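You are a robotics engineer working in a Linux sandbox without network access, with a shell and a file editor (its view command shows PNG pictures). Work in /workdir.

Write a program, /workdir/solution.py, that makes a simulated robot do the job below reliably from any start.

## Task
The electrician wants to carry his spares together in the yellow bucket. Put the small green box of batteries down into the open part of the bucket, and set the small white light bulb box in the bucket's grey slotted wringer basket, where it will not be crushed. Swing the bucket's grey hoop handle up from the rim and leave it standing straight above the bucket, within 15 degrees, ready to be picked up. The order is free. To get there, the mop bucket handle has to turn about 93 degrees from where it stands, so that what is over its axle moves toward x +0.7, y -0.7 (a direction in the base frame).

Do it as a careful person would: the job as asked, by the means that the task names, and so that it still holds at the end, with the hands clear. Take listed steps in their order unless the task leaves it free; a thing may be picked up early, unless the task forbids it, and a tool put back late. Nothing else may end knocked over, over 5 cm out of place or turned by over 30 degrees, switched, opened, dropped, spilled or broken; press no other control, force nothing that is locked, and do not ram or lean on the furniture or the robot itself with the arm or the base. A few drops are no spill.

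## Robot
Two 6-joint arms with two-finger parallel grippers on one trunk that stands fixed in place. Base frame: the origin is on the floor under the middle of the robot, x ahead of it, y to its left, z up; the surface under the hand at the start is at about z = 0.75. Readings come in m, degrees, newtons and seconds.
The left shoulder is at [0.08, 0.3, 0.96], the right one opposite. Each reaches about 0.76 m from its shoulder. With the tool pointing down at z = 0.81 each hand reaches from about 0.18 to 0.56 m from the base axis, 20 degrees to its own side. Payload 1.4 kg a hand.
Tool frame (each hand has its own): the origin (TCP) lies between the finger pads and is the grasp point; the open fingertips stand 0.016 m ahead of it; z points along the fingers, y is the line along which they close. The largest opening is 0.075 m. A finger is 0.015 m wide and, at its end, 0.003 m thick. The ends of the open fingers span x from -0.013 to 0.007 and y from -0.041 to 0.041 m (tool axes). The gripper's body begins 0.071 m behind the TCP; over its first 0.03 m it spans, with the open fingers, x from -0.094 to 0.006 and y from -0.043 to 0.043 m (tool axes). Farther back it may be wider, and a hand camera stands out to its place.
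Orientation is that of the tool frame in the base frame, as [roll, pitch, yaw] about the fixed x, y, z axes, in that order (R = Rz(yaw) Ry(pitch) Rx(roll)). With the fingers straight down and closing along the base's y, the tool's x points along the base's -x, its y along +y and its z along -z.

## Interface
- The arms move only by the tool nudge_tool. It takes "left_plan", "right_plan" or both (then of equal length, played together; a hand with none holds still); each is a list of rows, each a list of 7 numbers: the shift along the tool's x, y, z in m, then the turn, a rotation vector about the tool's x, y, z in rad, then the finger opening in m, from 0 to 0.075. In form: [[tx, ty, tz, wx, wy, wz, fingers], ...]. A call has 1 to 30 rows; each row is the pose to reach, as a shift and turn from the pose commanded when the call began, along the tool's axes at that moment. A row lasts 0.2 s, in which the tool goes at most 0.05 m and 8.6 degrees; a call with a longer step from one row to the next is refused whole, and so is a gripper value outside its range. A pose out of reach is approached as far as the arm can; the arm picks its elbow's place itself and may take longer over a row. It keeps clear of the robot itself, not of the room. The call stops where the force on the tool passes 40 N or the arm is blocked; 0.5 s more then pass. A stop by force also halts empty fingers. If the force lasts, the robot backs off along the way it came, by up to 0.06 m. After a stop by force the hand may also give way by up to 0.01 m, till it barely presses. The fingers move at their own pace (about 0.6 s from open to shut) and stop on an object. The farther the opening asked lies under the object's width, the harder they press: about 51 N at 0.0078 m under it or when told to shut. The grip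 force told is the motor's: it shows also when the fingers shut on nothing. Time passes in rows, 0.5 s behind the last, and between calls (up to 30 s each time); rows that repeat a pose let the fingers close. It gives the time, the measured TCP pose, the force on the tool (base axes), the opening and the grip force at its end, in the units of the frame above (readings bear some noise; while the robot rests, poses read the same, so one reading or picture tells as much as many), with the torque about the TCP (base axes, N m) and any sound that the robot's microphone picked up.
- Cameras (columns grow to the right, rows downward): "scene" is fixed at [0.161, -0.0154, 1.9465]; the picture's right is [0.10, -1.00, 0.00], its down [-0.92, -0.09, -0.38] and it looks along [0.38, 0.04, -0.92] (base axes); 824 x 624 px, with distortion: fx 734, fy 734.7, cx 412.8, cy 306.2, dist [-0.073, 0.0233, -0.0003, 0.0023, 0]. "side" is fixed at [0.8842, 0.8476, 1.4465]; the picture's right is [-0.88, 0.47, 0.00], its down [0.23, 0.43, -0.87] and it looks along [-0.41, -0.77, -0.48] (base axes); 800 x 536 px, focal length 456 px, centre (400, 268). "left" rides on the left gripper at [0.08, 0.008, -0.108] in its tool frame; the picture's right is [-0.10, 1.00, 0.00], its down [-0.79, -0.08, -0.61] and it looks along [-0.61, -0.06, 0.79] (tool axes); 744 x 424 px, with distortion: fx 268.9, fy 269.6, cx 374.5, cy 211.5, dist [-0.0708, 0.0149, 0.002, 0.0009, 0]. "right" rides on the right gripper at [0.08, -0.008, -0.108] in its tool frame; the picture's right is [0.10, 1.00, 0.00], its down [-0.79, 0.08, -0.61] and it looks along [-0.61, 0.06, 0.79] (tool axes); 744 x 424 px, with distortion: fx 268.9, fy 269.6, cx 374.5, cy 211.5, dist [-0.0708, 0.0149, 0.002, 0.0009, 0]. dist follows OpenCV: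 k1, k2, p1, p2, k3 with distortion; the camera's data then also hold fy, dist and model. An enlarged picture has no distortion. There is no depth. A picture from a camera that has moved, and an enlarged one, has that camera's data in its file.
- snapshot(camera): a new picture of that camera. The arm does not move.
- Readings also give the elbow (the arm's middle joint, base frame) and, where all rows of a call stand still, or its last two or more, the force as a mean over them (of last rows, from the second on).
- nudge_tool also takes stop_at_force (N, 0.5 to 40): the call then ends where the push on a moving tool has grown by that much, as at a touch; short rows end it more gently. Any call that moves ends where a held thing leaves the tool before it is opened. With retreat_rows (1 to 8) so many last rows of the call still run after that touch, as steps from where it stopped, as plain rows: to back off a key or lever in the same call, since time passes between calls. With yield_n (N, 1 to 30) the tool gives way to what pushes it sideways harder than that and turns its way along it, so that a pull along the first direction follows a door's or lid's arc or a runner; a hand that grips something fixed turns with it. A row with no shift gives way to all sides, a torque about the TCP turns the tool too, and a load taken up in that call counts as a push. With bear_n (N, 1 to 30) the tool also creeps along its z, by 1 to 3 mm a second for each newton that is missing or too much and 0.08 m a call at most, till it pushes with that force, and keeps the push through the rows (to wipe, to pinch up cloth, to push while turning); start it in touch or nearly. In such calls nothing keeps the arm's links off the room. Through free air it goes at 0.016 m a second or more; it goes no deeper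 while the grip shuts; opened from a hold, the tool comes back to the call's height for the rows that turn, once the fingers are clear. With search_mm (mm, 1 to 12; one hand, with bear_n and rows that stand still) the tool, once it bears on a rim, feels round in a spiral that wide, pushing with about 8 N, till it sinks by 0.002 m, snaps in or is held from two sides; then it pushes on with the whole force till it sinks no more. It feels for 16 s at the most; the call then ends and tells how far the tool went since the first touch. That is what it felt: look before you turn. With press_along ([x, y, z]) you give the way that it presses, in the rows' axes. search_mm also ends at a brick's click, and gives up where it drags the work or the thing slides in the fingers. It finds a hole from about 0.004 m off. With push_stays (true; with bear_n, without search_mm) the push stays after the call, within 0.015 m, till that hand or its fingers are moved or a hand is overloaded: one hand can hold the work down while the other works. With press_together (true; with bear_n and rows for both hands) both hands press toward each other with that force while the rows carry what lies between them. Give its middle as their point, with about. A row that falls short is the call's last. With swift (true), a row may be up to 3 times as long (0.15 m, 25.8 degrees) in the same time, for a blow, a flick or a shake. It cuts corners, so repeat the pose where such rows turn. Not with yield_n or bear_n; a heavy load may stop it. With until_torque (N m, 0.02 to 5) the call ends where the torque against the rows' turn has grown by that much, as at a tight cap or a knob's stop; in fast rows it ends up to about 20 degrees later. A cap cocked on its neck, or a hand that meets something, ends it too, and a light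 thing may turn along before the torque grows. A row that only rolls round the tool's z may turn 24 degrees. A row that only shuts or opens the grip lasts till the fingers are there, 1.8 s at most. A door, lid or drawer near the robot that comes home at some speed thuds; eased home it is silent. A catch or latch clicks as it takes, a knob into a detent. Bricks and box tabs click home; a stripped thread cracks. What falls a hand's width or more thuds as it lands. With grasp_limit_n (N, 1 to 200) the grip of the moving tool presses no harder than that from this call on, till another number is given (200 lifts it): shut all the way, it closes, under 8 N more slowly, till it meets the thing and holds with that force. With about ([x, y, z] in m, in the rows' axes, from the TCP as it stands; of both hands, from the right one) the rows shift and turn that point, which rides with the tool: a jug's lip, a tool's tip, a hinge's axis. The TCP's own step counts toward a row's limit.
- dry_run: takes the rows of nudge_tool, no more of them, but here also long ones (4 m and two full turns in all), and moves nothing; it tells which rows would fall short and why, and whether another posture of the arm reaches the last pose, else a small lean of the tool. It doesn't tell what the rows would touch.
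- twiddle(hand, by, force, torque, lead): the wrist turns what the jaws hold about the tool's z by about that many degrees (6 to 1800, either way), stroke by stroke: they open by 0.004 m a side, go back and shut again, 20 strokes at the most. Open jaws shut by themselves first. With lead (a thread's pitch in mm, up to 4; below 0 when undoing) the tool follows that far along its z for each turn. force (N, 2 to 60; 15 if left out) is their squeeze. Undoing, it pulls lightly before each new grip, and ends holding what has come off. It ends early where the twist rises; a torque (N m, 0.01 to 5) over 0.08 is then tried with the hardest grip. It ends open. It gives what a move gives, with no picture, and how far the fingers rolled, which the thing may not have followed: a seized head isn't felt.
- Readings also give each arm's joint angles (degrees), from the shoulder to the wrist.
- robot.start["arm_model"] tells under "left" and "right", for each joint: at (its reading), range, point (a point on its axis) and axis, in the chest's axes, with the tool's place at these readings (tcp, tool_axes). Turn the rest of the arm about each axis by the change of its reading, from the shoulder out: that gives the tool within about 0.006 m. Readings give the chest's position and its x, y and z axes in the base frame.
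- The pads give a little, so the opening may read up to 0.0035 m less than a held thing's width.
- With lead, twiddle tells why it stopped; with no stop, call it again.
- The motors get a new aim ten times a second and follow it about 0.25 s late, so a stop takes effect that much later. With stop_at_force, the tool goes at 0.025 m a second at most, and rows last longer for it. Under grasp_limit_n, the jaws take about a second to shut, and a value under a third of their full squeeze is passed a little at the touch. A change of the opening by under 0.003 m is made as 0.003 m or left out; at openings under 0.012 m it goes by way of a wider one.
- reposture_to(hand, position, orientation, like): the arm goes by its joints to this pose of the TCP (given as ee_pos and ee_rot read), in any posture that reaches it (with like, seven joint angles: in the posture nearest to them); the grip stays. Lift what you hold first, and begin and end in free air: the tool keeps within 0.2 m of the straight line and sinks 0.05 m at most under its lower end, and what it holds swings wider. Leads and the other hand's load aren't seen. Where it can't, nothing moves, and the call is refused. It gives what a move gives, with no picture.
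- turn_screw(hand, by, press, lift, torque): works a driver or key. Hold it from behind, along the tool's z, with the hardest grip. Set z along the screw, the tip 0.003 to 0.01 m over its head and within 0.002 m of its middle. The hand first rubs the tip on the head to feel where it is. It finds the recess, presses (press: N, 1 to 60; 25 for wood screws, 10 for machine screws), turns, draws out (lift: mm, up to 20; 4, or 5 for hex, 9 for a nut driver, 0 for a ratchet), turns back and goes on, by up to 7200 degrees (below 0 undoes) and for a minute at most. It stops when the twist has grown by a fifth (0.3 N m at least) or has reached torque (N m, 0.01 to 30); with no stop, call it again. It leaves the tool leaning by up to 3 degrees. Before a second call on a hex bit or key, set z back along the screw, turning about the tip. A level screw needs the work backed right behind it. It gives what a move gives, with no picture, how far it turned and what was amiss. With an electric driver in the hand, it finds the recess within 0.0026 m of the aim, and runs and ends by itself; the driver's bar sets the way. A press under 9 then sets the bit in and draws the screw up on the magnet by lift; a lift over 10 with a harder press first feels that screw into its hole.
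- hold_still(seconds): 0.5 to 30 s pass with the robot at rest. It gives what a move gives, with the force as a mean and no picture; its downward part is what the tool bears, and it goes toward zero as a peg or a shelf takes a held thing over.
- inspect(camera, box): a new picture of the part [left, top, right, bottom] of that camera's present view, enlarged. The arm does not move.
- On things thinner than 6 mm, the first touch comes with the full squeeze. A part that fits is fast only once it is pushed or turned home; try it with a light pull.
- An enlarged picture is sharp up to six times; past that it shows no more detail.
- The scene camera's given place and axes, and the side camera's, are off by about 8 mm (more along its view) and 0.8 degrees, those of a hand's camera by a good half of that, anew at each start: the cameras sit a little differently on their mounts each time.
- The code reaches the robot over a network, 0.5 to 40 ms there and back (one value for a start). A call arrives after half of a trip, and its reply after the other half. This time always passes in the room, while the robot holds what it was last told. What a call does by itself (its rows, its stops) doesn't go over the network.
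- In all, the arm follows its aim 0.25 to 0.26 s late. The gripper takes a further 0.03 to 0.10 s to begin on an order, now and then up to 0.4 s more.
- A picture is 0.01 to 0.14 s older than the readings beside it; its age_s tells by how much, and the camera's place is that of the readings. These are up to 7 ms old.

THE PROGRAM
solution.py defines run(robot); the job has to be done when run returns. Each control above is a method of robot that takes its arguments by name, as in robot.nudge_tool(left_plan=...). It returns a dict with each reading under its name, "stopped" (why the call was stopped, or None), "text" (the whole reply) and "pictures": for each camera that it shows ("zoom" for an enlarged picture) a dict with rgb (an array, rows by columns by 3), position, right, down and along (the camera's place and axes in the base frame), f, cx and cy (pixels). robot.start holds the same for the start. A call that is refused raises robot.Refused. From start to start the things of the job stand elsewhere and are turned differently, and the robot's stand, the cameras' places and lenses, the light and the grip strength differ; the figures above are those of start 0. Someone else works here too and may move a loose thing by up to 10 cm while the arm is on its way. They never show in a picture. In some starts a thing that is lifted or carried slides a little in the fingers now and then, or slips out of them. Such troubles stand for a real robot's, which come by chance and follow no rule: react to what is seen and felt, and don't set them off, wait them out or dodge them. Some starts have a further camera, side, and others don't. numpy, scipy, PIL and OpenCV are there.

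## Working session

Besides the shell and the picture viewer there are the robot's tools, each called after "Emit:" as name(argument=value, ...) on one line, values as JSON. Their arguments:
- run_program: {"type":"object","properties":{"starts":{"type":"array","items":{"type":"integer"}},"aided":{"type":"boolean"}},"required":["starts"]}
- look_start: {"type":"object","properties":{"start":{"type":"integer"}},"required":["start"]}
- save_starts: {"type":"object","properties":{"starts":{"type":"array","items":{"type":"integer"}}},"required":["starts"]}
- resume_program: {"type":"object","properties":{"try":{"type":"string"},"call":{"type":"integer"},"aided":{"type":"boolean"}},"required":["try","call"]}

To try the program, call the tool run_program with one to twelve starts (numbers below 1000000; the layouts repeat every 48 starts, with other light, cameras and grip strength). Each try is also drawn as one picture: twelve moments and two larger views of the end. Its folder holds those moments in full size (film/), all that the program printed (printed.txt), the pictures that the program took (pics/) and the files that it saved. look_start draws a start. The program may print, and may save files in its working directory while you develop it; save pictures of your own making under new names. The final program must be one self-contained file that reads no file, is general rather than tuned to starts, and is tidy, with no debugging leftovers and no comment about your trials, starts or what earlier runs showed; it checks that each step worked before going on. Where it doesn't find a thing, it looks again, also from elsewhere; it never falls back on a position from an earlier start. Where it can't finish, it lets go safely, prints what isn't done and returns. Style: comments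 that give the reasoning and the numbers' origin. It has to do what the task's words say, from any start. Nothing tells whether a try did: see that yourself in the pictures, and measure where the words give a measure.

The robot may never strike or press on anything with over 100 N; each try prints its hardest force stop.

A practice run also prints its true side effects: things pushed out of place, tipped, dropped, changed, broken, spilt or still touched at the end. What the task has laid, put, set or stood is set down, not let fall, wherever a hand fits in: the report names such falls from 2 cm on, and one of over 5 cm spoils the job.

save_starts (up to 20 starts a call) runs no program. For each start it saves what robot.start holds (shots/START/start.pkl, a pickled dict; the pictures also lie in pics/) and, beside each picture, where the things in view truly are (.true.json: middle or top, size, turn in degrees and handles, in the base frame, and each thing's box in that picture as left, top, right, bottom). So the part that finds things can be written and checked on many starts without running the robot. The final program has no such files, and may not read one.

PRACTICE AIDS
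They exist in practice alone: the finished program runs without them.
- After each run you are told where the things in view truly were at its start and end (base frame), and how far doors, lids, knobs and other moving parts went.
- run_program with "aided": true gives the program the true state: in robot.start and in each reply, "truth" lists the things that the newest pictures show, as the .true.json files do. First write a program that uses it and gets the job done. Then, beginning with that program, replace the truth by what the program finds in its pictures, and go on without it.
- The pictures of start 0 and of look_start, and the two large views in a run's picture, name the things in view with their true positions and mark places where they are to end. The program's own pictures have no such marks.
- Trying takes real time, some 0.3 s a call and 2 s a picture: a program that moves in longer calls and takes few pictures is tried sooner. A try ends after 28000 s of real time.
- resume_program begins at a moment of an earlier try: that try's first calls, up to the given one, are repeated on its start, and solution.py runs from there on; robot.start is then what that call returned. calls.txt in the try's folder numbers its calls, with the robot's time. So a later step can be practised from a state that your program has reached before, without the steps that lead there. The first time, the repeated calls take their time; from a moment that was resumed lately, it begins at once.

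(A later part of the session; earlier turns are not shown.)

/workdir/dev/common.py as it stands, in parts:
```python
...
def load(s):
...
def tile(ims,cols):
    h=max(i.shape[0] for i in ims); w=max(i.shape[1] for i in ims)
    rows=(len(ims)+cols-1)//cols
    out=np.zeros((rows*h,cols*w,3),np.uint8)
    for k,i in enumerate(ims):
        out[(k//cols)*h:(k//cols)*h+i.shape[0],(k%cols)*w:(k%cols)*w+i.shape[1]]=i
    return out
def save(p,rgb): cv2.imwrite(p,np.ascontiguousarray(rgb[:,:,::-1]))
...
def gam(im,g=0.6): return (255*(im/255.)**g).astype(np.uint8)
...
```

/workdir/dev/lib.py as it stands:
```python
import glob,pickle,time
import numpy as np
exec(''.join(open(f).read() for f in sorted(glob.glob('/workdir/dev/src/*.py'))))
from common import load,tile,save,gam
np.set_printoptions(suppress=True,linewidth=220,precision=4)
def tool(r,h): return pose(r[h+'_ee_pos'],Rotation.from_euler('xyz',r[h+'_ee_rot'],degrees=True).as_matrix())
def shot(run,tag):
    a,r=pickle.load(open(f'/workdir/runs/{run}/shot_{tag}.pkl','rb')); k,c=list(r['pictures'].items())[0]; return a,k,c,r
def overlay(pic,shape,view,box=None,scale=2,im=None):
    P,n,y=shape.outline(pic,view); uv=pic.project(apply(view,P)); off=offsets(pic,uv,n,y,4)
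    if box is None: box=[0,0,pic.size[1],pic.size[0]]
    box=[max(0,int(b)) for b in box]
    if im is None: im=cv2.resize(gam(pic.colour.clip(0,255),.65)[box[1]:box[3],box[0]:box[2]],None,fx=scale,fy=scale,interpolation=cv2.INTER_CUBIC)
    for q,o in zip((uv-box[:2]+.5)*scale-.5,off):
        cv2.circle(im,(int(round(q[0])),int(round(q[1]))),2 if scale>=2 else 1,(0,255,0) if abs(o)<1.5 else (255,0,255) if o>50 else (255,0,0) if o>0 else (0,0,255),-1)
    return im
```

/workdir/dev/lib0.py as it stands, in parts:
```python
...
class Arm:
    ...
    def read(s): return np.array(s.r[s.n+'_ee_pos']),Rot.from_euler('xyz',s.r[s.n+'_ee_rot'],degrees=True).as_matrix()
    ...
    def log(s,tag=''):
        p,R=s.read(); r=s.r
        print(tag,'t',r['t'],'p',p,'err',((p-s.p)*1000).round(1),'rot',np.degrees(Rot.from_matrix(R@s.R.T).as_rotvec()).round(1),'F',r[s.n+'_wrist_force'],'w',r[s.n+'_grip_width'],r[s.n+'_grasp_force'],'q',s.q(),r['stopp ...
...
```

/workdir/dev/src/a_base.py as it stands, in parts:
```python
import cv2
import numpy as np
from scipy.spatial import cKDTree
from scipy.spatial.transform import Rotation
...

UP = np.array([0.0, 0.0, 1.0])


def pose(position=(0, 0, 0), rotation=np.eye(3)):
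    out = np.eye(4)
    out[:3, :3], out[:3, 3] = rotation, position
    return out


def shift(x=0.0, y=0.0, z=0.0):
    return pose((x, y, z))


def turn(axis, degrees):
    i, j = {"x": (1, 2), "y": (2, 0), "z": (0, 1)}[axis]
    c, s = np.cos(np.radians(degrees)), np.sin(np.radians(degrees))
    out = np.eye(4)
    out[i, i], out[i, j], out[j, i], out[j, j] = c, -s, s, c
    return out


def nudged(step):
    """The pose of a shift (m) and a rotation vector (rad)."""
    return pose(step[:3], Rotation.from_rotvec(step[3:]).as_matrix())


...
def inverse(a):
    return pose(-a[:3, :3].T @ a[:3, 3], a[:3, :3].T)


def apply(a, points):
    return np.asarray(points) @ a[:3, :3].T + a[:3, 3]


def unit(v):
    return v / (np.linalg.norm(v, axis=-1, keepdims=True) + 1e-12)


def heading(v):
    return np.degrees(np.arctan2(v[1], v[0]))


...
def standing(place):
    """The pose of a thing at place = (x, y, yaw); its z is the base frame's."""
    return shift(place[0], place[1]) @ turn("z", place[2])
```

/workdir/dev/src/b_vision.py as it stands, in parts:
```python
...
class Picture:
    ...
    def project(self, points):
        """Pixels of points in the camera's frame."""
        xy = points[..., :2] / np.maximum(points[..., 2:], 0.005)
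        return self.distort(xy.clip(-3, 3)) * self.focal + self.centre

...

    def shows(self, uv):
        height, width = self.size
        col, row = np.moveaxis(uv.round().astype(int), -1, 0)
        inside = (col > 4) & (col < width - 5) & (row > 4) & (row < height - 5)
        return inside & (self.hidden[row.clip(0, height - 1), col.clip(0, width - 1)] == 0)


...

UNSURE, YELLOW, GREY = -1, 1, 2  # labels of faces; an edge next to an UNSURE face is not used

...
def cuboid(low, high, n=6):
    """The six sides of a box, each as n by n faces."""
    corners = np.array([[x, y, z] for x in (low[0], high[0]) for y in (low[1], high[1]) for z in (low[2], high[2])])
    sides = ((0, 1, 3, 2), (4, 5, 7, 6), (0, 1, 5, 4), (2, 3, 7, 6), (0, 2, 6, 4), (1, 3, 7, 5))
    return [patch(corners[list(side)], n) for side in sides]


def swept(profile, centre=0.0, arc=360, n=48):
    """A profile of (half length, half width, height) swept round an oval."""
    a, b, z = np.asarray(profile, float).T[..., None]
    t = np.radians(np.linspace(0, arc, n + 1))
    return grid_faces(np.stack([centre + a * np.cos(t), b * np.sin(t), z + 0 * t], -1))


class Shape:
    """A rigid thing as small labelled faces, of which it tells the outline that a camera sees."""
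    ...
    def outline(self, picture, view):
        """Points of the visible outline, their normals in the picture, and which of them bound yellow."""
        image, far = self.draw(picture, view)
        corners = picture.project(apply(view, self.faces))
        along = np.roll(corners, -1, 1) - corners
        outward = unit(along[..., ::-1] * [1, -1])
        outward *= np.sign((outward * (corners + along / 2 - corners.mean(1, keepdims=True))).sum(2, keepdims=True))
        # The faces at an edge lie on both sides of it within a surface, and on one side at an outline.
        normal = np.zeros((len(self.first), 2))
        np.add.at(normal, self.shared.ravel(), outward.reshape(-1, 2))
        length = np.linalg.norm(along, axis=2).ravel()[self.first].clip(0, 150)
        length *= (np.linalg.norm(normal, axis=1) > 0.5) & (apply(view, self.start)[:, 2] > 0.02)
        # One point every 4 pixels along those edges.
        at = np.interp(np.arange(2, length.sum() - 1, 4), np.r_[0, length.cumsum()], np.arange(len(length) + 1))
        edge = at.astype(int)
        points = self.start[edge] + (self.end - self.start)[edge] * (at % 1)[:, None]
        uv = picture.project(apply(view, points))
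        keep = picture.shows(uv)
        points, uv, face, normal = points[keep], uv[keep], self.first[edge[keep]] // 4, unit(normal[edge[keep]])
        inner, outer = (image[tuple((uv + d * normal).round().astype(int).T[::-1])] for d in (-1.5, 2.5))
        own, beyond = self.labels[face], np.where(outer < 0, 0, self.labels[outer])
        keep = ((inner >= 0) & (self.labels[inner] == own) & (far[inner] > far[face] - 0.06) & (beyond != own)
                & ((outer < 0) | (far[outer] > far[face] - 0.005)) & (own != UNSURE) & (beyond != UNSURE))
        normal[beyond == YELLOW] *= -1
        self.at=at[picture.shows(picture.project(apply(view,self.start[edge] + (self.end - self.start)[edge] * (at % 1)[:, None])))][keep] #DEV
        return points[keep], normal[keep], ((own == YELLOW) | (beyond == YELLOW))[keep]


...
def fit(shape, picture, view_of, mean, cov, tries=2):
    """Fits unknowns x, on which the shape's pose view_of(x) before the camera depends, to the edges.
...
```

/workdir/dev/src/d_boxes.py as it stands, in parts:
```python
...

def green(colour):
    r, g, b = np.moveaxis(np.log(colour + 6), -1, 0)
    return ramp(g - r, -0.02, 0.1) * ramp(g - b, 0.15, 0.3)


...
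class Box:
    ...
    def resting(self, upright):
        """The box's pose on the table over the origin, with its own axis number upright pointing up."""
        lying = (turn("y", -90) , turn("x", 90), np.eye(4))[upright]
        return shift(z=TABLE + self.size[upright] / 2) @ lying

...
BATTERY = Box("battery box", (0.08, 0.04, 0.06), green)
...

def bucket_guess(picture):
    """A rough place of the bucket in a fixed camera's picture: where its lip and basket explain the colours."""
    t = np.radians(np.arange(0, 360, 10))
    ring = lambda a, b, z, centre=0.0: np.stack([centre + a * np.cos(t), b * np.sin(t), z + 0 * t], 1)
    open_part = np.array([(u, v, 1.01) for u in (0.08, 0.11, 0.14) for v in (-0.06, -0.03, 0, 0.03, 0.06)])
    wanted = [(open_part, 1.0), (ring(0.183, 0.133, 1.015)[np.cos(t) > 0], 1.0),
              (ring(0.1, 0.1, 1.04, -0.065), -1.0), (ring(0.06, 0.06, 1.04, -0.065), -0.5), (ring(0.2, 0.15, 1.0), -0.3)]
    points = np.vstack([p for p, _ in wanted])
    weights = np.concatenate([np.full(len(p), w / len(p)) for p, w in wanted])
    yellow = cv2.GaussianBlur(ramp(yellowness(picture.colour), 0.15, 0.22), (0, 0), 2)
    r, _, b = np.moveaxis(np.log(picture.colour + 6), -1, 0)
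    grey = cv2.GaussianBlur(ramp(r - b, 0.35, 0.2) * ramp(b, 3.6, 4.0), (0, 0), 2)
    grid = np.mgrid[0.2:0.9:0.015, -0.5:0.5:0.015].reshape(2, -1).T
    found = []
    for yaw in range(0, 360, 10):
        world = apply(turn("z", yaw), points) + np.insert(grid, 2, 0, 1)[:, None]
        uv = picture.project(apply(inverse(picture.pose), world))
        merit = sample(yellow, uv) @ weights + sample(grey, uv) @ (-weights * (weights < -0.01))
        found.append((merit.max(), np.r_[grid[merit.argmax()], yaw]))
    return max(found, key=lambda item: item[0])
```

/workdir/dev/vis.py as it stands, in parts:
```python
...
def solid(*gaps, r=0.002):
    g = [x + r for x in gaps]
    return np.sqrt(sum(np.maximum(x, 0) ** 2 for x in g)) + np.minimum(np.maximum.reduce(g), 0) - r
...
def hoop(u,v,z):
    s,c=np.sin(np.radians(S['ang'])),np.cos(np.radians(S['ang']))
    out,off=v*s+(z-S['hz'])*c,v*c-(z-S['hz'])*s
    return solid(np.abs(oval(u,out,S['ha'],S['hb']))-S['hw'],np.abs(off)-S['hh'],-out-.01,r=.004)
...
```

```bash
cd /workdir/dev; cat kin.py; grep SHOT ../runs/011_start22/printed.txt | cut -c1-200 | tail -12;  grep SHOT ../runs/011_start18/printed.txt | cut -c1-200 | tail -8; python -c "
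from lib import *
for s in (0,7,20,33):
    st,tr=load(s); print(st['left_ee_pos'],st['right_ee_pos'],st['chest position'],list(st['pictures']))
print(tr['mop bucket handle']); print(tr['mop bucket']); print(tr['battery box']); print(tr['bulb box']); print(tr['goal'])
"
```

```text
from common import *
def rx(a):
    c,s=np.cos(a),np.sin(a); o=np.ones_like(a); z=0*o
    return np.stack([np.stack([o,z,z],-1),np.stack([z,c,-s],-1),np.stack([z,s,c],-1)],-2)
def ry(a):
    c,s=np.cos(a),np.sin(a); o=np.ones_like(a); z=0*o
    return np.stack([np.stack([c,z,s],-1),np.stack([z,o,z],-1),np.stack([-s,z,c],-1)],-2)
def rz(a):
    c,s=np.cos(a),np.sin(a); o=np.ones_like(a); z=0*o
    return np.stack([np.stack([c,-s,z],-1),np.stack([s,c,z],-1),np.stack([z,z,o],-1)],-2)
L1,L2,OFF=0.264,0.2522,np.radians(13.76)
def fk(q,sg=1):
    """q in degrees as read (6); sg=+1 left"""
    q=np.radians(np.asarray(q,float))
    R1=rz(-sg*q[...,0]); S=np.array([0.06,0.3*sg,0.96])+R1@np.array([0.02,0,0])
    R2=R1@ry(q[...,1]); E=S+R2@np.array([0,0,L1])
    R3=R1@ry(q[...,1]+q[...,2]); W=E+R3@np.array([-0.06,0,0.245])
    R4=R1@ry(q[...,1]+q[...,2]+q[...,3]); X=W+R4@np.array([0,0,0.0739])
    R5=R4@rx(-sg*(q[...,4]-np.pi/2)); R6=R5@rz(-sg*q[...,5])
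    T=X+R6@np.array([0.044,0,0.1665])
    return T,R6,dict(S=S,E=E,W=W,X=X,R3=R3,R4=R4,R5=R5)
def box(x,y,z,d=0.01):
    g=[np.linspace(a,b,max(2,int(np.ceil(abs(b-a)/d))+1)) for a,b in (x,y,z)]
    P=np.stack(np.meshgrid(*g,indexing='ij'),-1).reshape(-1,3)
    m=np.zeros(len(P),bool)
    for k,gg in enumerate(g): m|=(P[:,k]==gg[0])|(P[:,k]==gg[-1])
    return P[m]
def cyl(ax,c,r,a,b,n=14,d=0.012):
    t=np.linspace(0,2*np.pi,n,endpoint=False); out=[]
    for h in np.linspace(a,b,max(2,int(abs(b-a)/d)+1)):
        P=np.zeros((n,3)); P[:,ax]=h; P[:,(ax+1)%3]=r*np.cos(t); P[:,(ax+2)%3]=r*np.sin(t); out.append(P+c)
    return np.vstack(out)
def handpts(w,sg=1,cam=True):
    P=[box((-.094,.006),(-.044,.044),(-.09,-.071),.015),cyl(2,[-.044,0,0],.029,-.197,-.09),box((-.094,-.07),(-.015,.015),(-.115,-.09),.02)]
    for s in(1,-1):
        for z,x0,th in[(.016,-.013,.003),(0,-.028,.005),(-.018,-.044,.009),(-.035,-.06,.015),(-.055,-.094,.022),(-.07,-.094,.024)]:
            for x in np.linspace(x0,.007,4): P.append([[x,s*(w/2+th),z]])
    if cam:
        P.append(box((.074,.102),(sg*.008-.012,sg*.008+.012),(-.135,-.105),.015)); P.append(box((-.015,.075),(sg*.004-.005,sg*.004+.005),(-.13,-.12),.012))
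    return np.vstack(P)
M5=np.vstack([cyl(0,[0,0,0],.03,-.09,-.03),box((-.09,-.03),(-.016,.016),(-.045,-.03),.02)])
M4=cyl(1,[0,0,0],.034,-.045,.045)
FA=np.vstack([box((-.028,.028),(-.03,.03),(-.2,-.03),.015)])
def cloud(q,w=0.045,sg=1,cam=True):
    T,R,k=fk(q,sg)
    return np.vstack([T+handpts(w,sg,cam)@R.T,k['X']+M5@k['R4'].T,k['W']+M4@k['R4'].T,k['W']+FA@k['R3'].T])
def bucket_dist(P,B):
    d=P-[B[0],B[1],0]; u=d@U; v=d@V; z=P[...,2]
    zz=np.clip(z,.75,1.02); a=.158+(zz-.75)*.08; b=.112+(zz-.75)*.072
    k=np.hypot(u/a,v/b); g=np.hypot(u/a**2,v/b**2)/np.maximum(k,1e-9); e=(k-1)/np.maximum(g,1e-9)
    th=np.where(z>.985,.005,.002)
    wall=np.hypot(np.maximum(np.abs(e-th+.002)-th,-1).clip(0),(z-1.02).clip(0))+np.minimum(np.maximum(np.abs(e-th+.002)-th,z-1.02),0)
    r=np.hypot(u+.065,v); rb=.066+(np.clip(z,.903,1.04)-.903)*(.108-.066)/.137+np.where(z>1.025,.006,0)
    dz=np.maximum(z-1.04,.903-z); dr=r-rb
    bask=np.hypot(dr.clip(0),dz.clip(0))+np.minimum(np.maximum(dr,dz),0)
    return wall,bask,e,u,v
if __name__=='__main__':
    for s in (0,7):
        st,tr=load(s)
        for h,sg in(('left',1),('right',-1)):
            q=np.array(st[h+'_joint angles'])[[0,1,3,4,5,6]]; T,R,k=fk(q,sg); p,Rm=pose(st,h)
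            print(T-p,np.degrees(Rot.from_matrix(R@Rm.T).magnitude()),k['E']-st[h+'_elbow'])
    for r,_,_ in pickle.load(open('../runs/005_start0/z.pkl','rb')):
        q=np.array(r['left_joint angles'])[[0,1,3,4,5,6]]; T,R,k=fk(q); p,Rm=pose(r,'left');print(T-p,np.degrees(Rot.from_matrix(R@Rm.T).magnitude()))
SHOT bulb3 ([0.542, -0.059, 0.895], -135.0, 0) 93.0 [0.274, -0.189, 1.133]
SHOT bulb4 ([0.542, -0.059, 0.895], -135.0, 0) 93.0 [0.481, -0.109, 1.135]
SHOT bulb5 ([0.542, -0.059, 0.895], -135.0, 0) 93.0 [0.476, -0.11, 0.983]
SHOT bulb6 ([0.542, -0.059, 0.895], -135.0, 0) 93.0 [0.476, -0.111, 0.957]
SHOT hoop0 ([0.542, -0.059, 0.895], -135.0, 0) 93.0 [0.476, -0.111, 0.957]
SHOT hoop1 ([0.542, -0.059, 0.895], -135.0, 0) 93.0 [0.476, -0.111, 0.957]
SHOT hoop2 ([0.542, -0.059, 0.895], -135.0, 0) 93.0 [0.476, -0.111, 0.957]
SHOT hoop93 ([0.545, -0.064, 0.9], -134.0, 2) 92.4 [0.482, -0.118, 0.962]
SHOT hoop62 ([0.564, -0.084, 0.917], -134.0, 14) 89.5 [0.509, -0.146, 0.979]
SHOT hoop31 ([0.596, -0.113, 0.93], -137.0, 27) 90.9 [0.58, -0.219, 0.969]
SHOT end ([0.565, -0.083, 0.918], -133.0, 14) 84.8 [0.549, -0.182, 0.972]
SHOT end2 ([0.565, -0.083, 0.918], -133.0, 14) 84.8 [0.549, -0.182, 0.972]
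SHOT hoop0 ([0.648, -0.024, 0.895], -135.0, 0) 93.0 [0.593, -0.084, 0.957]
SHOT hoop1 ([0.648, -0.024, 0.895], -135.0, 0) 93.0 [0.593, -0.084, 0.957]
SHOT hoop2 ([0.648, -0.024, 0.895], -135.0, 0) 92.6 [0.593, -0.084, 0.957]
SHOT hoop93 ([0.655, -0.03, 0.901], -135.0, 3) 88.8 [0.603, -0.093, 0.963]
SHOT hoop62 ([0.673, -0.05, 0.918], -131.0, 14) 87.3 [0.635, -0.122, 0.98]
SHOT hoop31 ([0.702, -0.078, 0.929], -131.0, 26) 85.9 [0.697, -0.185, 0.971]
SHOT end ([0.672, -0.051, 0.914], -128.0, 12) 84.6 [0.655, -0.135, 0.97]
SHOT end2 ([0.672, -0.051, 0.914], -128.0, 12) 84.6 [0.654, -0.134, 0.97]
[0.3969, 0.3026, 0.8853] [0.309, -0.302, 0.8847] [-0.0001, 0.0001, 0.9599] ['scene', 'right', 'left', 'side']
[0.2966, 0.5653, 0.8871] [0.3975, -0.2991, 0.8844] [-0.0001, -0.0002, 0.96] ['scene', 'right', 'left', 'side']
[0.3979, 0.3019, 0.8861] [0.3981, -0.3015, 0.8845] [-0.0002, -0.0001, 0.96] ['scene', 'right', 'left', 'side']
[0.3986, 0.3026, 0.886] [0.3934, -0.3027, 0.8844] [-0.0001, -0.0, 0.9601] ['scene', 'right', 'left', 'side']
{'name': 'mop bucket handle', 'centre': [0.582, 0.042, 0.991], 'handles': [[0.547, 0.077, 0.989]], 'moves': 'turns', 'axis': [-0.71, -0.71, 0.0], 'pivot': [0.648, -0.024, 0.996], 'now': 93.0, 'shut_open': [93.0, -93.0], 'box': [304, 178, 427, 406]}
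{'name': 'mop bucket', 'centre': [0.648, -0.024, 0.895], 'size': [0.376, 0.273, 0.29], 'yaw': -135.0, 'tilt': 0, 'foot_top_z': [0.75, 1.04], 'box': [245, 166, 421, 403]}
{'name': 'battery box', 'centre': [0.789, 0.317, 0.78], 'size': [0.08, 0.04, 0.06], 'yaw': -45.0, 'tilt': 0, 'foot_top_z': [0.75, 0.81], 'box': [364, 498, 412, 529]}
{'name': 'bulb box', 'centre': [0.384, -0.151, 0.8], 'size': [0.05, 0.05, 0.1], 'yaw': 45.0, 'tilt': 0, 'foot_top_z': [0.75, 0.85], 'box': [404, 177, 433, 224]}
{'name': 'mop bucket', 'top': [0.602, -0.07, 0.907], 'size': [0.091, 0.091], 'yaw': -135.0}
```

```bash
cd /workdir/dev; python -c "
from lib import *
ims=[]
for run in ('011_start22','011_start18'):
    for t in ('bat0','bat1','bulb0','bulb1'):
        a,k,c,r=shot(run,t); ims.append(cv2.resize(gam(c['rgb'][::-1,::-1],.7),None,fx=.66,fy=.66,interpolation=cv2.INTER_AREA))
save('a.png',tile(ims,4))
"
```

```text
(no output)
```

View /workdir/dev/a.png

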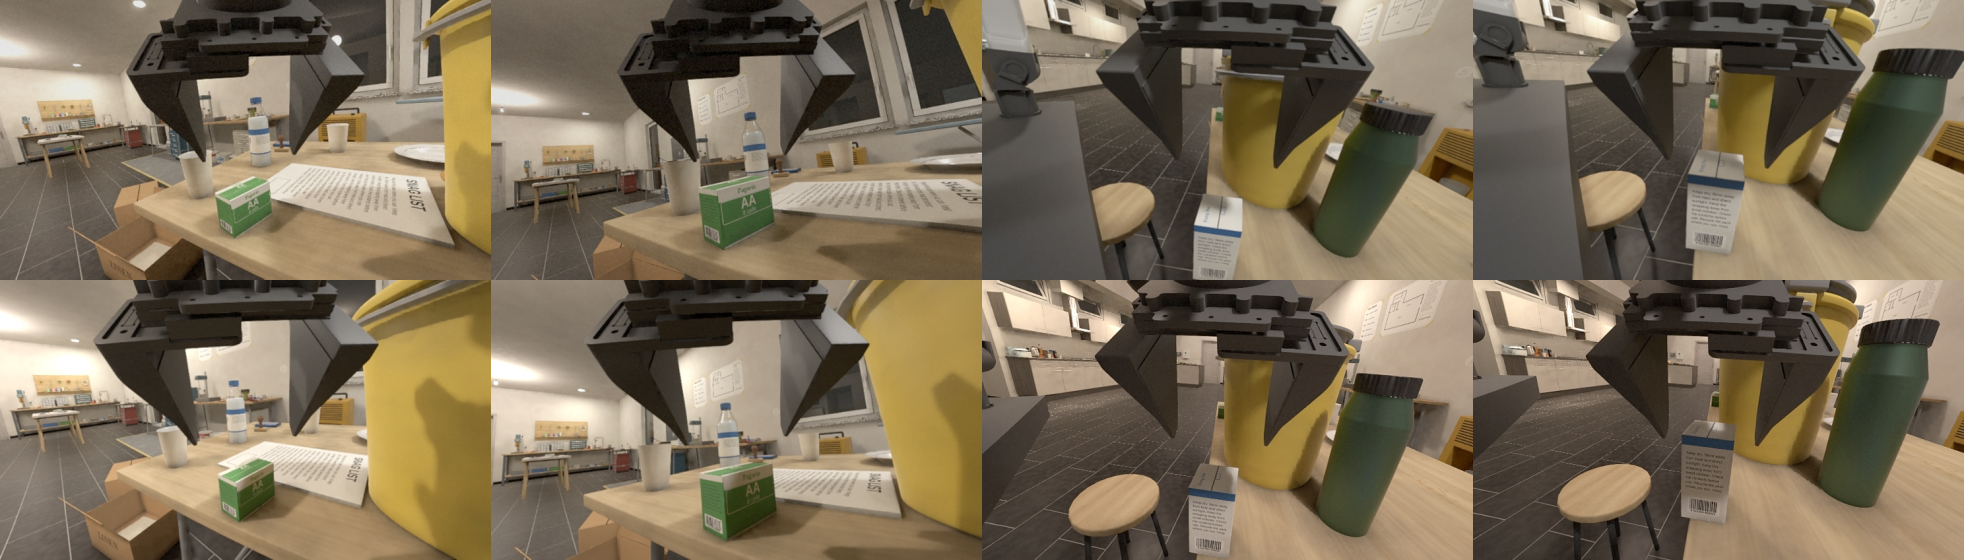

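```bash
cd /workdir/dev; python - <<'EOF'
s=open('src/a_base.py').read()
s=s.replace('''def turn(axis, degrees):
    i, j = {"x": (1, 2), "y": (2, 0), "z": (0, 1)}[axis]
    c, s = np.cos(np.radians(degrees)), np.sin(np.radians(degrees))
    out = np.eye(4)
    out[i, i], out[i, j], out[j, i], out[j, j] = c, -s, s, c
    return out
''','''def turn(axis, degrees):
    """A turn about an axis; an array of angles gives an array of turns."""
    i, j = {"x": (1, 2), "y": (2, 0), "z": (0, 1)}[axis]
    c, s = np.cos(np.radians(degrees)), np.sin(np.radians(degrees))
    out = np.eye(4) + np.zeros(np.shape(degrees) + (4, 4))
    out[..., i, i], out[..., i, j], out[..., j, i], out[..., j, j] = c, -s, s, c
    return out
''')
s=s.replace('''def apply(a, points):
    return np.asarray(points) @ a[:3, :3].T + a[:3, 3]
''','''def apply(a, points):
    """Points moved by a pose, or by each of an array of poses."""
    return np.asarray(points) @ np.swapaxes(a[..., :3, :3], -1, -2) + (a[:3, 3] if a.ndim == 2 else a[..., None, :3, 3])
''')
s=s.replace('''import cv2
import numpy as np
''','''from itertools import product

import cv2
import numpy as np
from scipy.optimize import minimize
''')
s=s.replace('''UP = np.array([0.0, 0.0, 1.0])
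''','''UP = np.array([0.0, 0.0, 1.0])
TABLE = 0.75  # height of the table top, as the task gives it
OPEN = 0.075  # the gripper's largest opening
''')
s+='''

def pointing(position, azimuth, tilt, roll=0.0):
    """A tool pose whose fingers lean by tilt from straight down toward azimuth.

    With no roll they close horizontally, and the hand's camera is on their lower side.
    """
    return pose(position) @ turn("z", azimuth) @ turn("y", 180 - tilt) @ turn("z", roll)


def apart(a, b):
    """The distance and the angle between two poses."""
    cosine = ((a[:3, :3] * b[:3, :3]).sum() - 1) / 2
    return np.linalg.norm(a[:3, 3] - b[:3, 3]), np.degrees(np.arccos(np.clip(cosine, -1, 1)))


def ramp(x, low, high):
    return np.clip((x - low) / (high - low), 0, 1)
'''
open('src/a_base.py','w').write(s)
s=open('src/b_vision.py').read()
s='\n'.join(l for l in s.split('\n') if '#DEV' not in l)
s=s.replace("UNSURE, YELLOW, GREY = -1, 1, 2  # labels of faces; an edge next to an UNSURE face is not used","YELLOW, GREY, BAND = 1, 2, 3  # labels of faces: an outline runs where the label changes")
s=s.replace("(far[outer] > far[face] - 0.005)) & (own != UNSURE) & (beyond != UNSURE))","(far[outer] > far[face] - 0.005)))")
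open('src/b_vision.py','w').write(s)
s=open('src/d_boxes.py').read()
s=s[s.index('def green'):]
open('src/d_boxes.py','w').write('\n\n# ---------------------------------------------------------------- the two boxes\n\n'+s[:s.index('\n\ndef bucket_guess')].replace('(turn("y", -90) ,','(turn("y", -90),'))
guess=s[s.index('def bucket_guess'):]
open('src/c_models.py','w').write('''

# ---------------------------------------------------------------- the bucket
# Its frame has x toward the open part and y toward the side where the hoop lies; its heights are
# the base frame's. Its measures come from fitting this model to pictures taken from all round.

LIP = np.array([0.1853, 0.1358, 1.0122])  # half length, half width and height of the lip's middle
HOOP = np.array([0.1959, 0.1437, 0.996])  # half length and radius of the hoop's middle line, height of its axle
HOOP_SECTION = (0.008, 0.0035)  # half its width and half its thickness
HOOP_AT_REST = 93.0  # degrees from upright toward +y, as the task gives it
BASKET = -0.065  # x of the basket's axis
BASKET_FLOOR, BUCKET_FLOOR = 0.907, 0.754


def hoop_frame(angle):
    """The hoop's frame in the bucket's: x along the axle, y to the hoop's top."""
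    return shift(z=HOOP[2]) @ turn("x", 90 - angle)


def section(a, b, z, w, h, c=0.0015):
    """A ring's profile round (a, b, z): a rectangle of half sizes w and h whose corners are cut by c."""
    corners = ((w, c - h), (w, h - c), (w - c, h), (c - w, h), (-w, h - c), (-w, c - h), (c - w, -h), (w - c, -h))
    return [(a + i, b + i, z + j) for i, j in corners + corners[:1]]


def bucket_shape(hoop):
    foot, top = (0.1573, 0.1153, TABLE), (0.1746, 0.1333, 1.01)
    wall = swept(np.vstack([np.linspace((0, 0, TABLE), foot, 4)[:-1], np.linspace(foot, top, 12)]))
    lip = swept(section(*LIP, 0.0033, 0.0058), n=72)
    cone = np.linspace((0.0632, 0.0632, BASKET_FLOOR), (0.1046, 0.1046, 1.035), 7)
    basket = swept(np.vstack([(0, 0, BASKET_FLOOR), cone]), BASKET, n=40)
    rim = swept(section(0.1079, 0.1079, 1.0393, 0.004, 0.0028), BASKET)
    clips = [cuboid((x0, y0, 1.0173), (x1, y1, 1.0383), 3) for x0, y0, x1, y1 in (
        (-0.0892, 0.108, -0.0408, 0.1317), (-0.0892, -0.1317, -0.0408, -0.108), (-0.1932, -0.0242, -0.174, 0.0242))]
    band = apply(hoop_frame(hoop), swept(section(*HOOP[:2], 0, *HOOP_SECTION), arc=180, n=40))
    return Shape([(wall, YELLOW), (lip, YELLOW), (basket, GREY), (rim, GREY),
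                  (np.concatenate(sum(clips, [])), GREY), (band, BAND)])


'''+guess.replace('-0.065','BASKET')+'''

def beyond_oval(x, y, a, b):
    """About how far (x, y) lies outside the oval of half axes a and b."""
    size = np.hypot(x / a, y / b) + 1e-9
    return (size - 1) * size / (np.hypot(x / a ** 2, y / b ** 2) + 1e-9)


def beyond_corner(a, b):
    """The signed distance from a corner, given the distances a and b beyond its two faces."""
    return np.hypot(a.clip(0), b.clip(0)) + np.minimum(np.maximum(a, b), 0)


def bucket_gap(points, hoop, inside=False):
    """How far points in the bucket's frame are from its wall, basket and hoop.

    With inside, all but the open part and the air above counts as solid.
    """
    x, y, z = np.moveaxis(points, -1, 0)
    rise = z.clip(TABLE, 1.018) - TABLE
    wall = beyond_oval(x, y, 0.1543 + 0.0664 * rise, 0.1123 + 0.0692 * rise)  # from its inner face
    cone = np.hypot(x - BASKET, y) - np.interp(z, (BASKET_FLOOR, 1.025, 1.04), (0.065, 0.103, 0.112))
    if inside:
        return np.minimum(beyond_corner(-wall, z - 1.018), beyond_corner(cone, np.maximum(z - 1.042, 0.903 - z)))
    thick = np.interp(z, (0.99, 1.005), (0.004, 0.014))
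    _, out, across = np.moveaxis(apply(inverse(hoop_frame(hoop)), points), -1, 0)
    band = np.maximum(np.abs(beyond_oval(x, out, *HOOP[:2])) - HOOP_SECTION[0], -out)
    return np.minimum.reduce([beyond_corner(np.maximum(-wall, wall - thick), z - 1.018),
                              beyond_corner(np.maximum(cone, -cone - 0.007), np.maximum(z - 1.042, 0.903 - z)),
                              beyond_corner(band, np.abs(across) - HOOP_SECTION[1])])
''')
open('src/e_body.py','w').write('''

# ---------------------------------------------------------------- the arm's build
# Joints q are the six that move, from the shoulder out; side is +1 for the left arm and -1 for
# the right. Lengths and ranges are those of robot.start["arm_model"].

UPPER_ARM, FOREARM, WRIST, HAND = 0.264, (-0.06, 0, 0.245), 0.0739, (0.044, 0, 0.1665)
# The ranges less a few degrees. The elbow is straight at 14 degrees, where the arm cannot be steered.
LOW, HIGH = np.array([-80, -85, 22, -86, 5, -115]), np.array([80, 115, 172, 86, 175, 115])


def shoulder(side):
    return np.array([0.06, 0.3 * side, 0.96])


def links(q, side):
    """The frames of the forearm's end, the wrist and the tool, for joints q or an array of them."""
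    q = np.moveaxis(q, -1, 0)
    forearm = (pose(shoulder(side)) @ turn("z", -side * q[0]) @ shift(x=0.02) @ turn("y", q[1])
               @ shift(z=UPPER_ARM) @ turn("y", q[2]) @ pose(FOREARM))
    wrist = forearm @ turn("y", q[3]) @ shift(z=WRIST)
    return forearm, wrist, wrist @ turn("x", side * (90 - q[4])) @ turn("z", -side * q[5]) @ pose(HAND)


def forward(q, side):
    return links(q, side)[2]


def joints_for(tool, side):
    """The joints that give a tool pose; if it is too far, those of the straight arm."""
    wrist = apply(tool, np.negative(HAND)) - shoulder(side)
    swing = heading(wrist)
    m = (turn("z", -swing) @ tool)[:3, :3]
    pitch = np.arctan2(m[0, 2], m[2, 2]) % (2 * np.pi)
    out, up = np.hypot(*wrist[:2]) - 0.02 - WRIST * np.sin(pitch), wrist[2] - WRIST * np.cos(pitch)
    lower = np.linalg.norm(FOREARM)
    bend = np.arccos(np.clip((out ** 2 + up ** 2 - UPPER_ARM ** 2 - lower ** 2) / (2 * UPPER_ARM * lower), -1, 1))
    q2 = np.arctan2(out, up) - np.arctan2(lower * np.sin(bend), UPPER_ARM + lower * np.cos(bend))
    q3 = bend - np.arctan2(FOREARM[0], FOREARM[2])
    return np.degrees([-side * np.radians(swing), q2, q3, pitch - q2 - q3,
                       np.pi / 2 + side * np.arcsin(m[1, 2].clip(-1, 1)), -side * np.arctan2(m[1, 0], m[1, 1])])


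def leeway(q):
    """Degrees from the nearest end of a joint's range; below zero if out of reach."""
    return np.minimum(q - LOW, HIGH - q).min(-1)


def block(low, high, spacing):
    """Points on the surface of a box."""
    axes = [np.linspace(a, b, int(np.ceil((b - a) / spacing)) + 1) for a, b in zip(low, high)]
    points = np.array(list(product(*axes)))
    return points[((points == points.min(0)) | (points == points.max(0))).any(1)]


def tube(radius, low, high):
    """Points on a tube along z."""
    t = np.radians(np.arange(0, 360, 36))
    heights = np.linspace(low, high, int((high - low) / 0.02) + 1)
    return np.vstack([np.stack([radius * np.cos(t), radius * np.sin(t), z + 0 * t], 1) for z in heights])


# The task gives the fingertips and the gripper's plate; the rest is measured from pictures of the arm.
FINGER = np.array([(x, thick, z) for z, back, thick in ((0.016, -0.013, 0.003), (-0.018, -0.044, 0.009),
                                                        (-0.057, -0.094, 0.024)) for x in (back, 0.007)])
PALM = np.vstack([block((-0.094, -0.044, -0.09), (0.006, 0.044, -0.071), 0.03),
                  block((-0.094, -0.015, -0.115), (-0.07, 0.015, -0.1), 0.05),
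                  tube(0.029, -0.197, -0.09) + [-0.044, 0, 0]])
CAMERA = np.vstack([apply(shift(0.0885, 0.008, -0.119) @ turn("y", -37.7), block([-0.011] * 3, [0.011] * 3, 0.03)),
                    block((0, 0, -0.128), (0.075, 0.009, -0.12), 0.015)])
MOTORS = np.vstack([apply(turn("y", 90), tube(0.029, -0.088, -0.03)),
                    block((-0.088, -0.016, -0.045), (-0.03, 0.016, -0.044), 0.05),
                    apply(shift(z=-WRIST) @ turn("x", 90), tube(0.034, -0.045, 0.045))])
SLEEVE = block((-0.01, -0.03, -0.18), (0.028, 0.03, -0.03), 0.03)


def hand_points(side, opening):
    """Points on the hand in the tool frame; with no opening given, without the fingers."""
    fingers = [] if opening is None else [(FINGER + [0, opening / 2, 0]) * [1, sign, 1] for sign in (-1, 1)]
    return np.vstack([PALM, CAMERA * [1, side, 1], *fingers])


def body(q, side, hand):
    """Where the forearm, the wrist and the points hand of the tool frame are at joints q."""
    return np.concatenate([apply(frame, points) for frame, points in zip(links(q, side), (SLEEVE, MOTORS, hand))], -2)


def told_mount(side):
    """A hand camera's pose in its tool frame, as the task gives it."""
    along = unit(np.array([-0.6092, -0.06 * side, 0.7908]))
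    down = unit(np.cross(along, [-0.098 * side, 0.995, 0]))
    return pose((0.08, 0.008 * side, -0.108), np.stack([np.cross(down, along), down, along], 1))


class Fingers:
    """The outline of the open fingers as their own camera sees it: a target to calibrate that camera."""
    # Chains of corners, measured from many hand pictures: (x, distance outside the pad, z) in the
    # tool frame. The first chains belong to the finger away from the camera's side, the others to the near one.
    FAR = ([(.0058, .003, .016), (.0062, .0075, -.0121), (.0066, .0246, -.054), (.0067, .0246, -.0618)],
           [(.004, 0, .016), (-.0076, 0, .015), (-.0454, 0, -.0397)],
           [(.0006, -.0017, -.0711), (-.0009, -.0326, -.0703)])
    NEAR = ([(.0051, .0031, .016), (.006, .0073, -.0114), (.0053, .0237, -.0491), (.0039, .0249, -.0651)],
            [(-.0078, 0, .0158), (-.0411, 0, -.0378)],
            [(.0069, -.032, -.064), (.0069, -.013, -.0641)])

    def __init__(self, side):
        chains = [(np.array(chain) + [0, OPEN / 2, 0]) * [1, sign * side, 1]
                  for sign, group in ((-1, self.FAR), (1, self.NEAR)) for chain in group]
        start, along = np.vstack([c[:-1] for c in chains]), np.vstack([np.diff(c, axis=0) for c in chains])
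        self.along = along.repeat(8, 0)
        self.points = start.repeat(8, 0) + self.along * np.tile(np.linspace(0.12, 0.88, 8), len(start))[:, None]

    def outline(self, picture, view):
        here, ahead = (picture.project(apply(view, self.points + d * self.along)) for d in (0, 0.01))
        return self.points, unit(ahead - here)[:, ::-1] * [1, -1], np.zeros(len(here), bool)


def calibrated_mount(picture, side):
    """The camera's true pose in its tool frame, from a picture of the open fingers."""
    told = told_mount(side)
    spread = np.diag([0.003, 0.003, 0.006, 0.005, 0.005, 0.005]) ** 2  # a good half of the fixed cameras' error
    share, step, _ = fit(Fingers(side), picture, lambda x: inverse(told @ nudged(x)), np.zeros(6), spread, tries=3)
    return told @ nudged(step) if share > 0.5 else told


def hide_hand(picture, mount, opening):
    """Marks the part of a hand's picture that its own fingers and palm cover."""
    finger = np.array([(.009, -.002, .019), (.009, .006, .019), (.009, .028, -.05), (.009, .028, -.075),
                       (-.012, -.002, .019), (-.09, -.002, -.06), (.009, -.002, -.075)]) + [0, opening / 2, 0]
    palm = [(.009, -.06, -.06), (.009, .06, -.06), (.02, .06, -.11), (.02, -.06, -.11)]
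    for part in (finger, finger * [1, -1, 1], palm):
        picture.hide(apply(inverse(mount), part))
''')
s=open('src/b_vision.py').read()
s=s.replace('''    def shows(self, uv):''','''    def hide(self, points):
        """Marks what lies within these points of the camera's frame as covered."""
        cv2.fillConvexPoly(self.hidden, cv2.convexHull(self.project(points).astype(np.int32)), 1)

    def shows(self, uv):''')
open('src/b_vision.py','w').write(s)
EOF
cat > src/f_plan.py <<'EOF'


# ---------------------------------------------------------------- planning

def relaxed(guess, cost, stiffness=0.0, steps=150):
    """The rows of joints near guess that make cost (one value for each row) and the path's bends least."""
    scale = np.array([1.0, 1.5, 3, 3, 2, 4])  # degrees that move the hand about alike
    probes = np.vstack([np.zeros(6), 0.01 * np.diag(scale)])[:, None]

    def value_and_slope(flat):
        x = flat.reshape(-1, 6)
        values = cost(x * scale + probes)
        strides = np.diff(x, axis=0)
        pull = np.diff(np.pad(strides, ((1, 1), (0, 0))), axis=0)
        slope = (values[1:] - values[0]).T / 0.01 - 2 * stiffness * pull
        return values[0].sum() + stiffness * (strides ** 2).sum(), slope.ravel()

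    # Ten degrees of the elbow's range and four of the others' stay free for sag and friction.
    low, high = LOW + [4, 4, 10, 4, 4, 4], HIGH - 4
    bounds = list(zip(low / scale, high / scale)) * len(guess)
    start = (np.clip(guess, low, high) / scale).ravel()
    found = minimize(value_and_slope, start, jac=True, method="L-BFGS-B", bounds=bounds, options={"maxiter": steps})
    return found.x.reshape(-1, 6) * scale


def descent(side, bucket, hoop, opening, load, guess, floor, inside, wish):
    """A path of joints that lowers a held box from over the bucket to a floor, and its least clearance.

    load is the box's points in the tool frame. Arm and box keep as far from the bucket as they
    can, and wish(tool pose in the bucket's frame) is the cost of the pose at which the path ends.
    """
    hand, into = np.vstack([hand_points(side, opening), load]), inverse(bucket)
    heights = np.linspace(1.07, floor, len(guess))

    def cost(q):
        points = apply(into, body(q, side, hand))
        crowding = ((0.028 - bucket_gap(points, hoop, inside)).clip(0) / 0.014) ** 4
        lowest = -0.002 * np.logaddexp.reduce(-points[..., -len(load):, 2] / 0.002, axis=-1)
        total = 3 * np.log1p(crowding.sum(-1) / 3) + 0.05 * crowding.sum(-1) + ((lowest - heights) / 0.005) ** 2
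        total[..., -1] += wish(into @ forward(q[..., -1, :], side))
        return total

    path = relaxed(guess, cost, stiffness=0.03)
    fine = np.vstack([np.linspace(a, b, 4) for a, b in zip(path, path[1:])])
    return path, bucket_gap(apply(into, body(fine, side, hand)), hoop, inside).min()
EOF
cat > t15.py <<'EOF'
from lib import *
import sys
def held(tg,size=(.08,.04,.06)):
    size=np.array(size); T=pointing([-(size[0]/2-.018),0,size[2]/2-.018],0,tg); return inverse(T)
def plan(B,tg=60,verbose=False):
    H=held(tg); load=apply(H,block(-BATTERY.size/2,BATTERY.size/2,.03)); bucket=standing(B)
    q1=-heading(apply(bucket,[.07,.03,0])-shoulder(1)); 
    top=[q1-3,35,45,70,84,40]; bot=joints_for(bucket@pose([.045,.046,.83],Rotation.from_quat([0.4151,0.8978,0.0342,-0.1431]).as_matrix()),1)
    top=joints_for(bucket@pose([.11,0,1.08],Rotation.from_quat([0.6939,0.6719,-0.2578,-0.0247]).as_matrix()),1)
    guess=np.linspace(top,bot,14)
    wish=lambda T:((.04-(T@H)[...,0,3]).clip(0)/.01)**2
    t0=time.time(); path,c=descent(1,bucket,93,.048,load,guess,BUCKET_FLOOR,True,wish)
    if verbose:
        for q in path:
            T=inverse(bucket)@forward(q,1); P=apply(inverse(bucket),body(q,1,np.vstack([hand_points(1,.048),load]))); g=bucket_gap(P,93,True)
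            print(q.round(),T[:3,3].round(3),T[:3,2].round(2),T[:3,0].round(2),'%.1f'%(g.min()*1e3),g.argmin(),'low %.3f'%P[:,2].min())
    return c,time.time()-t0
if __name__=='__main__':
  for B0 in ((.542,-.059),(.577,-.095),(.613,.012),(.648,-.024),(.613,-.059)):
    o=[]
    for tn in (40,50,60,70,80):
        piv=apply(standing([*B0,45]),[-.04,0,0]); B=np.r_[apply(standing([*piv[:2],45+tn]),[.04,0,0])[:2],45+tn]
        c,t=plan(B,verbose=tn==60 and B0[0]==.648); o.append('%d(rel %d): %.1f'%(tn,B[2]-heading(np.r_[B[:2],0]-shoulder(1)),c*1e3))
    print(B0,o,'%.1fs'%t,flush=True)
EOF
timeout 500 python t15.py
```

```text
(0.542, -0.059) ['40(rel 122): 2.5', '50(rel 132): 4.0', '60(rel 143): 3.7', '70(rel 153): 3.8', '80(rel 164): -3.4'] 1.0s
(0.577, -0.095) ['40(rel 122): -51.6', '50(rel 133): -51.5', '60(rel 143): 6.6', '70(rel 154): 3.0', '80(rel 164): -3.9'] 0.6s
(0.613, 0.012) ['40(rel 112): -51.6', '50(rel 122): 1.0', '60(rel 133): 6.7', '70(rel 143): 5.2', '80(rel 154): -1.0'] 1.4s
[ 43. -75.  43. -82.  61. 109.] [0.884 0.862 1.115] [ 0.42  0.84 -0.34] [-0.91  0.4  -0.12] 30.3 0 low 1.048
[ 47. -73.  37. -80.  64. 109.] [0.928 0.829 1.09 ] [ 0.51  0.76 -0.41] [-0.85  0.51 -0.1 ] 22.9 319 low 1.041
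[ 52. -72.  34. -81.  72. 108.] [0.978 0.771 1.079] [ 0.65  0.6  -0.46] [-0.72  0.68 -0.13] 8.7 319 low 1.027
[ 58. -72.  33. -82.  82. 105.] [1.025 0.693 1.065] [ 0.77  0.37 -0.51] [-0.51  0.85 -0.15] -9.0 319 low 1.009
[ 62. -72.  33. -82.  90. 100.] [1.054 0.635 1.056] [ 0.83  0.19 -0.53] [-0.32  0.94 -0.15] -18.8 319 low 0.999
[ 65. -73.  32. -82.  95. 100.] [1.069 0.586 1.049] [ 0.84  0.06 -0.54] [-0.19  0.96 -0.19] -26.4 319 low 0.992
[ 61. -73.  32. -82.  96. 100.] [1.057 0.633 1.044] [ 0.83  0.11 -0.54] [-0.26  0.94 -0.21] -31.8 319 low 0.986
[ 51. -73.  32. -82.  95.  99.] [1.017 0.736 1.04 ] [ 0.79  0.26 -0.55] [-0.42  0.89 -0.18] -35.9 319 low 0.982
[ 35. -74.  32. -82.  92. 102.] [0.906 0.891 1.037] [ 0.66  0.51 -0.55] [-0.7   0.69 -0.19] -39.3 319 low 0.979
[ 16. -74.  32. -82.  88. 105.] [0.731 1.017 1.035] [ 0.4   0.73 -0.56] [-0.91  0.36 -0.19] -42.2 319 low 0.976
[ -5. -74.  32. -82.  85. 106.] [0.504 1.081 1.032] [ 0.07  0.83 -0.56] [-0.98 -0.05 -0.19] -44.8 319 low 0.973
[-18. -74.  32. -82.  85. 106.] [0.352 1.077 1.029] [-0.14  0.82 -0.56] [-0.94 -0.28 -0.18] -47.8 319 low 0.970
[-29. -74.  32. -82.  86. 106.] [0.246 1.053 1.027] [-0.25  0.79 -0.56] [-0.89 -0.42 -0.19] -49.7 319 low 0.968
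[-35. -75.  32. -82.  88. 105.] [0.182 1.029 1.025] [-0.32  0.76 -0.57] [-0.84 -0.5  -0.19] -52.0 319 low 0.966
(0.648, -0.024) ['40(rel 114): -51.5', '50(rel 124): -51.7', '60(rel 134): -52.0', '70(rel 145): 3.3', '80(rel 155): 0.4'] 0.7s
(0.613, -0.059) ['40(rel 118): -51.6', '50(rel 128): -51.6', '60(rel 139): 3.2', '70(rel 149): 6.2', '80(rel 160): -2.1'] 0.7s
```

```bash
cd /workdir/dev; python - <<'EOF'
s=open('src/f_plan.py').read()
s=s.replace('''    bounds = list(zip(low / scale, high / scale)) * len(guess)
    start = (np.clip(guess, low, high) / scale).ravel()
''','''    start = np.clip(guess, low, high) / scale
    bounds = np.stack([np.maximum(start - 9, low / scale).ravel(), np.minimum(start + 9, high / scale).ravel()], 1)
''').replace('value_and_slope, start,','value_and_slope, start.ravel(),')
s=s.replace('''        crowding = ((0.028 - bucket_gap(points, hoop, inside)).clip(0) / 0.014) ** 4
        lowest = -0.002 * np.logaddexp.reduce(-points[..., -len(load):, 2] / 0.002, axis=-1)
        total = 3 * np.log1p(crowding.sum(-1) / 3) + 0.05 * crowding.sum(-1) + ((lowest - heights) / 0.005) ** 2
''','''        gap, lowest = least(bucket_gap(points, hoop, inside)), least(points[..., -len(load):, 2])
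        total = ((0.03 - gap).clip(0) / 0.008) ** 3 + ((lowest - heights) / 0.004) ** 2
''')
s=s.replace('''def descent(''','''def least(lengths):
    """The minimum, rounded off over a millimetre so that it has a slope everywhere."""
    lowest = lengths.min(-1)
    return lowest - 0.001 * np.log(np.exp((lowest[..., None] - lengths) / 0.001).sum(-1))


def descent(''').replace('stiffness=0.03','stiffness=0.5')
open('src/f_plan.py','w').write(s)
EOF
sed -i 's/np.linspace(top,bot,14)/np.linspace(top,bot,22)/' t15.py; timeout 500 python t15.py
```

```text
(0.542, -0.059) ['40(rel 122): -12.0', '50(rel 132): 3.8', '60(rel 143): 4.5', '70(rel 153): -0.4', '80(rel 164): -4.1'] 2.0s
(0.577, -0.095) ['40(rel 122): -58.6', '50(rel 133): -43.1', '60(rel 143): -41.9', '70(rel 154): -0.2', '80(rel 164): -6.3'] 1.2s
(0.613, 0.012) ['40(rel 112): -7.3', '50(rel 122): -6.7', '60(rel 133): -60.5', '70(rel 143): 4.6', '80(rel 154): 0.6'] 1.5s
[22. 42. 32. 57. 65. 63.] [0.021 0.071 1.13 ] [-0.75 -0.28 -0.6 ] [-0.29  0.95 -0.09] 27.5 325 low 1.070
[23. 43. 32. 58. 64. 62.] [0.017 0.076 1.123] [-0.75 -0.26 -0.61] [-0.26  0.96 -0.08] 19.0 325 low 1.061
[24. 43. 32. 58. 63. 61.] [0.01  0.084 1.116] [-0.76 -0.23 -0.61] [-0.22  0.97 -0.09] 12.2 325 low 1.054
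[25. 44. 32. 57. 62. 60.] [0.001 0.092 1.111] [-0.77 -0.19 -0.61] [-0.18  0.98 -0.09] 7.3 325 low 1.049
[26. 45. 32. 57. 61. 60.] [-0.008  0.099  1.105] [-0.78 -0.16 -0.61] [-0.14  0.99 -0.07] 1.8 325 low 1.044
[26. 46. 32. 67. 60. 55.] [0.008 0.126 1.071] [-0.69 -0.04 -0.72] [-0.07  1.    0.01] -3.6 324 low 1.004
[27. 48. 32. 55. 60. 53.] [-0.018  0.099  1.082] [-0.78 -0.13 -0.61] [-0.05  0.99 -0.15] -9.3 326 low 1.020
[27. 49. 32. 55. 60. 58.] [-0.024  0.1    1.072] [-0.78 -0.11 -0.62] [-0.09  0.99 -0.07] -21.0 326 low 1.010
[27. 50. 32. 55. 59. 47.] [-0.021  0.101  1.053] [-0.77 -0.09 -0.64] [ 0.04  0.98 -0.19] -23.6 327 low 0.990
[20. 52. 32. 70. 70. 51.] [0.065 0.061 1.004] [-0.53 -0.14 -0.84] [-0.21  0.98 -0.04] 7.7 293 low 0.930
[18. 53. 32. 64. 75. 43.] [0.076 0.025 0.991] [-0.5  -0.27 -0.83] [-0.15  0.96 -0.22] 11.8 181 low 0.917
[19. 54. 32. 65. 74. 39.] [0.07  0.034 0.978] [-0.5  -0.23 -0.84] [-0.07  0.97 -0.22] 11.6 180 low 0.904
[20. 56. 32. 64. 71. 45.] [0.06  0.036 0.962] [-0.51 -0.18 -0.84] [-0.14  0.98 -0.12] 7.5 180 low 0.888
[19. 59. 32. 65. 67. 58.] [0.048 0.047 0.947] [-0.53 -0.08 -0.84] [-0.29  0.95  0.09] 8.4 180 low 0.874
[19. 62. 32. 66. 64. 64.] [0.041 0.053 0.932] [-0.54 -0.01 -0.84] [-0.36  0.91  0.22] 9.5 287 low 0.860
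[20. 63. 32. 67. 65. 73.] [0.037 0.057 0.919] [-0.51  0.02 -0.86] [-0.47  0.83  0.29] 8.2 287 low 0.848
[20. 65. 32. 63. 68. 81.] [0.032 0.033 0.899] [-0.49 -0.05 -0.87] [-0.6   0.75  0.29] 5.7 148 low 0.827
[20. 67. 32. 59. 73. 86.] [0.028 0.017 0.881] [-0.45 -0.12 -0.89] [-0.68  0.69  0.25] 7.1 148 low 0.808
[21. 68. 32. 57. 77. 91.] [0.025 0.003 0.873] [-0.42 -0.18 -0.89] [-0.75  0.63  0.22] 8.9 287 low 0.799
[21. 69. 32. 56. 79. 91.] [0.025 0.002 0.857] [-0.38 -0.2  -0.9 ] [-0.76  0.63  0.18] 10.7 287 low 0.783
[22. 70. 32. 57. 80. 91.] [0.027 0.009 0.847] [-0.34 -0.18 -0.92] [-0.76  0.62  0.16] 10.4 148 low 0.772
[23. 70. 32. 59. 83. 91.] [0.031 0.016 0.834] [-0.29 -0.17 -0.94] [-0.78  0.62  0.13] 8.6 148 low 0.758
(0.648, -0.024) ['40(rel 114): -49.0', '50(rel 124): -48.4', '60(rel 134): -32.3', '70(rel 145): -36.4', '80(rel 155): 0.5'] 0.9s
(0.613, -0.059) ['40(rel 118): -47.6', '50(rel 128): -46.9', '60(rel 139): -37.4', '70(rel 149): -31.1', '80(rel 160): -3.1'] 0.9s
```

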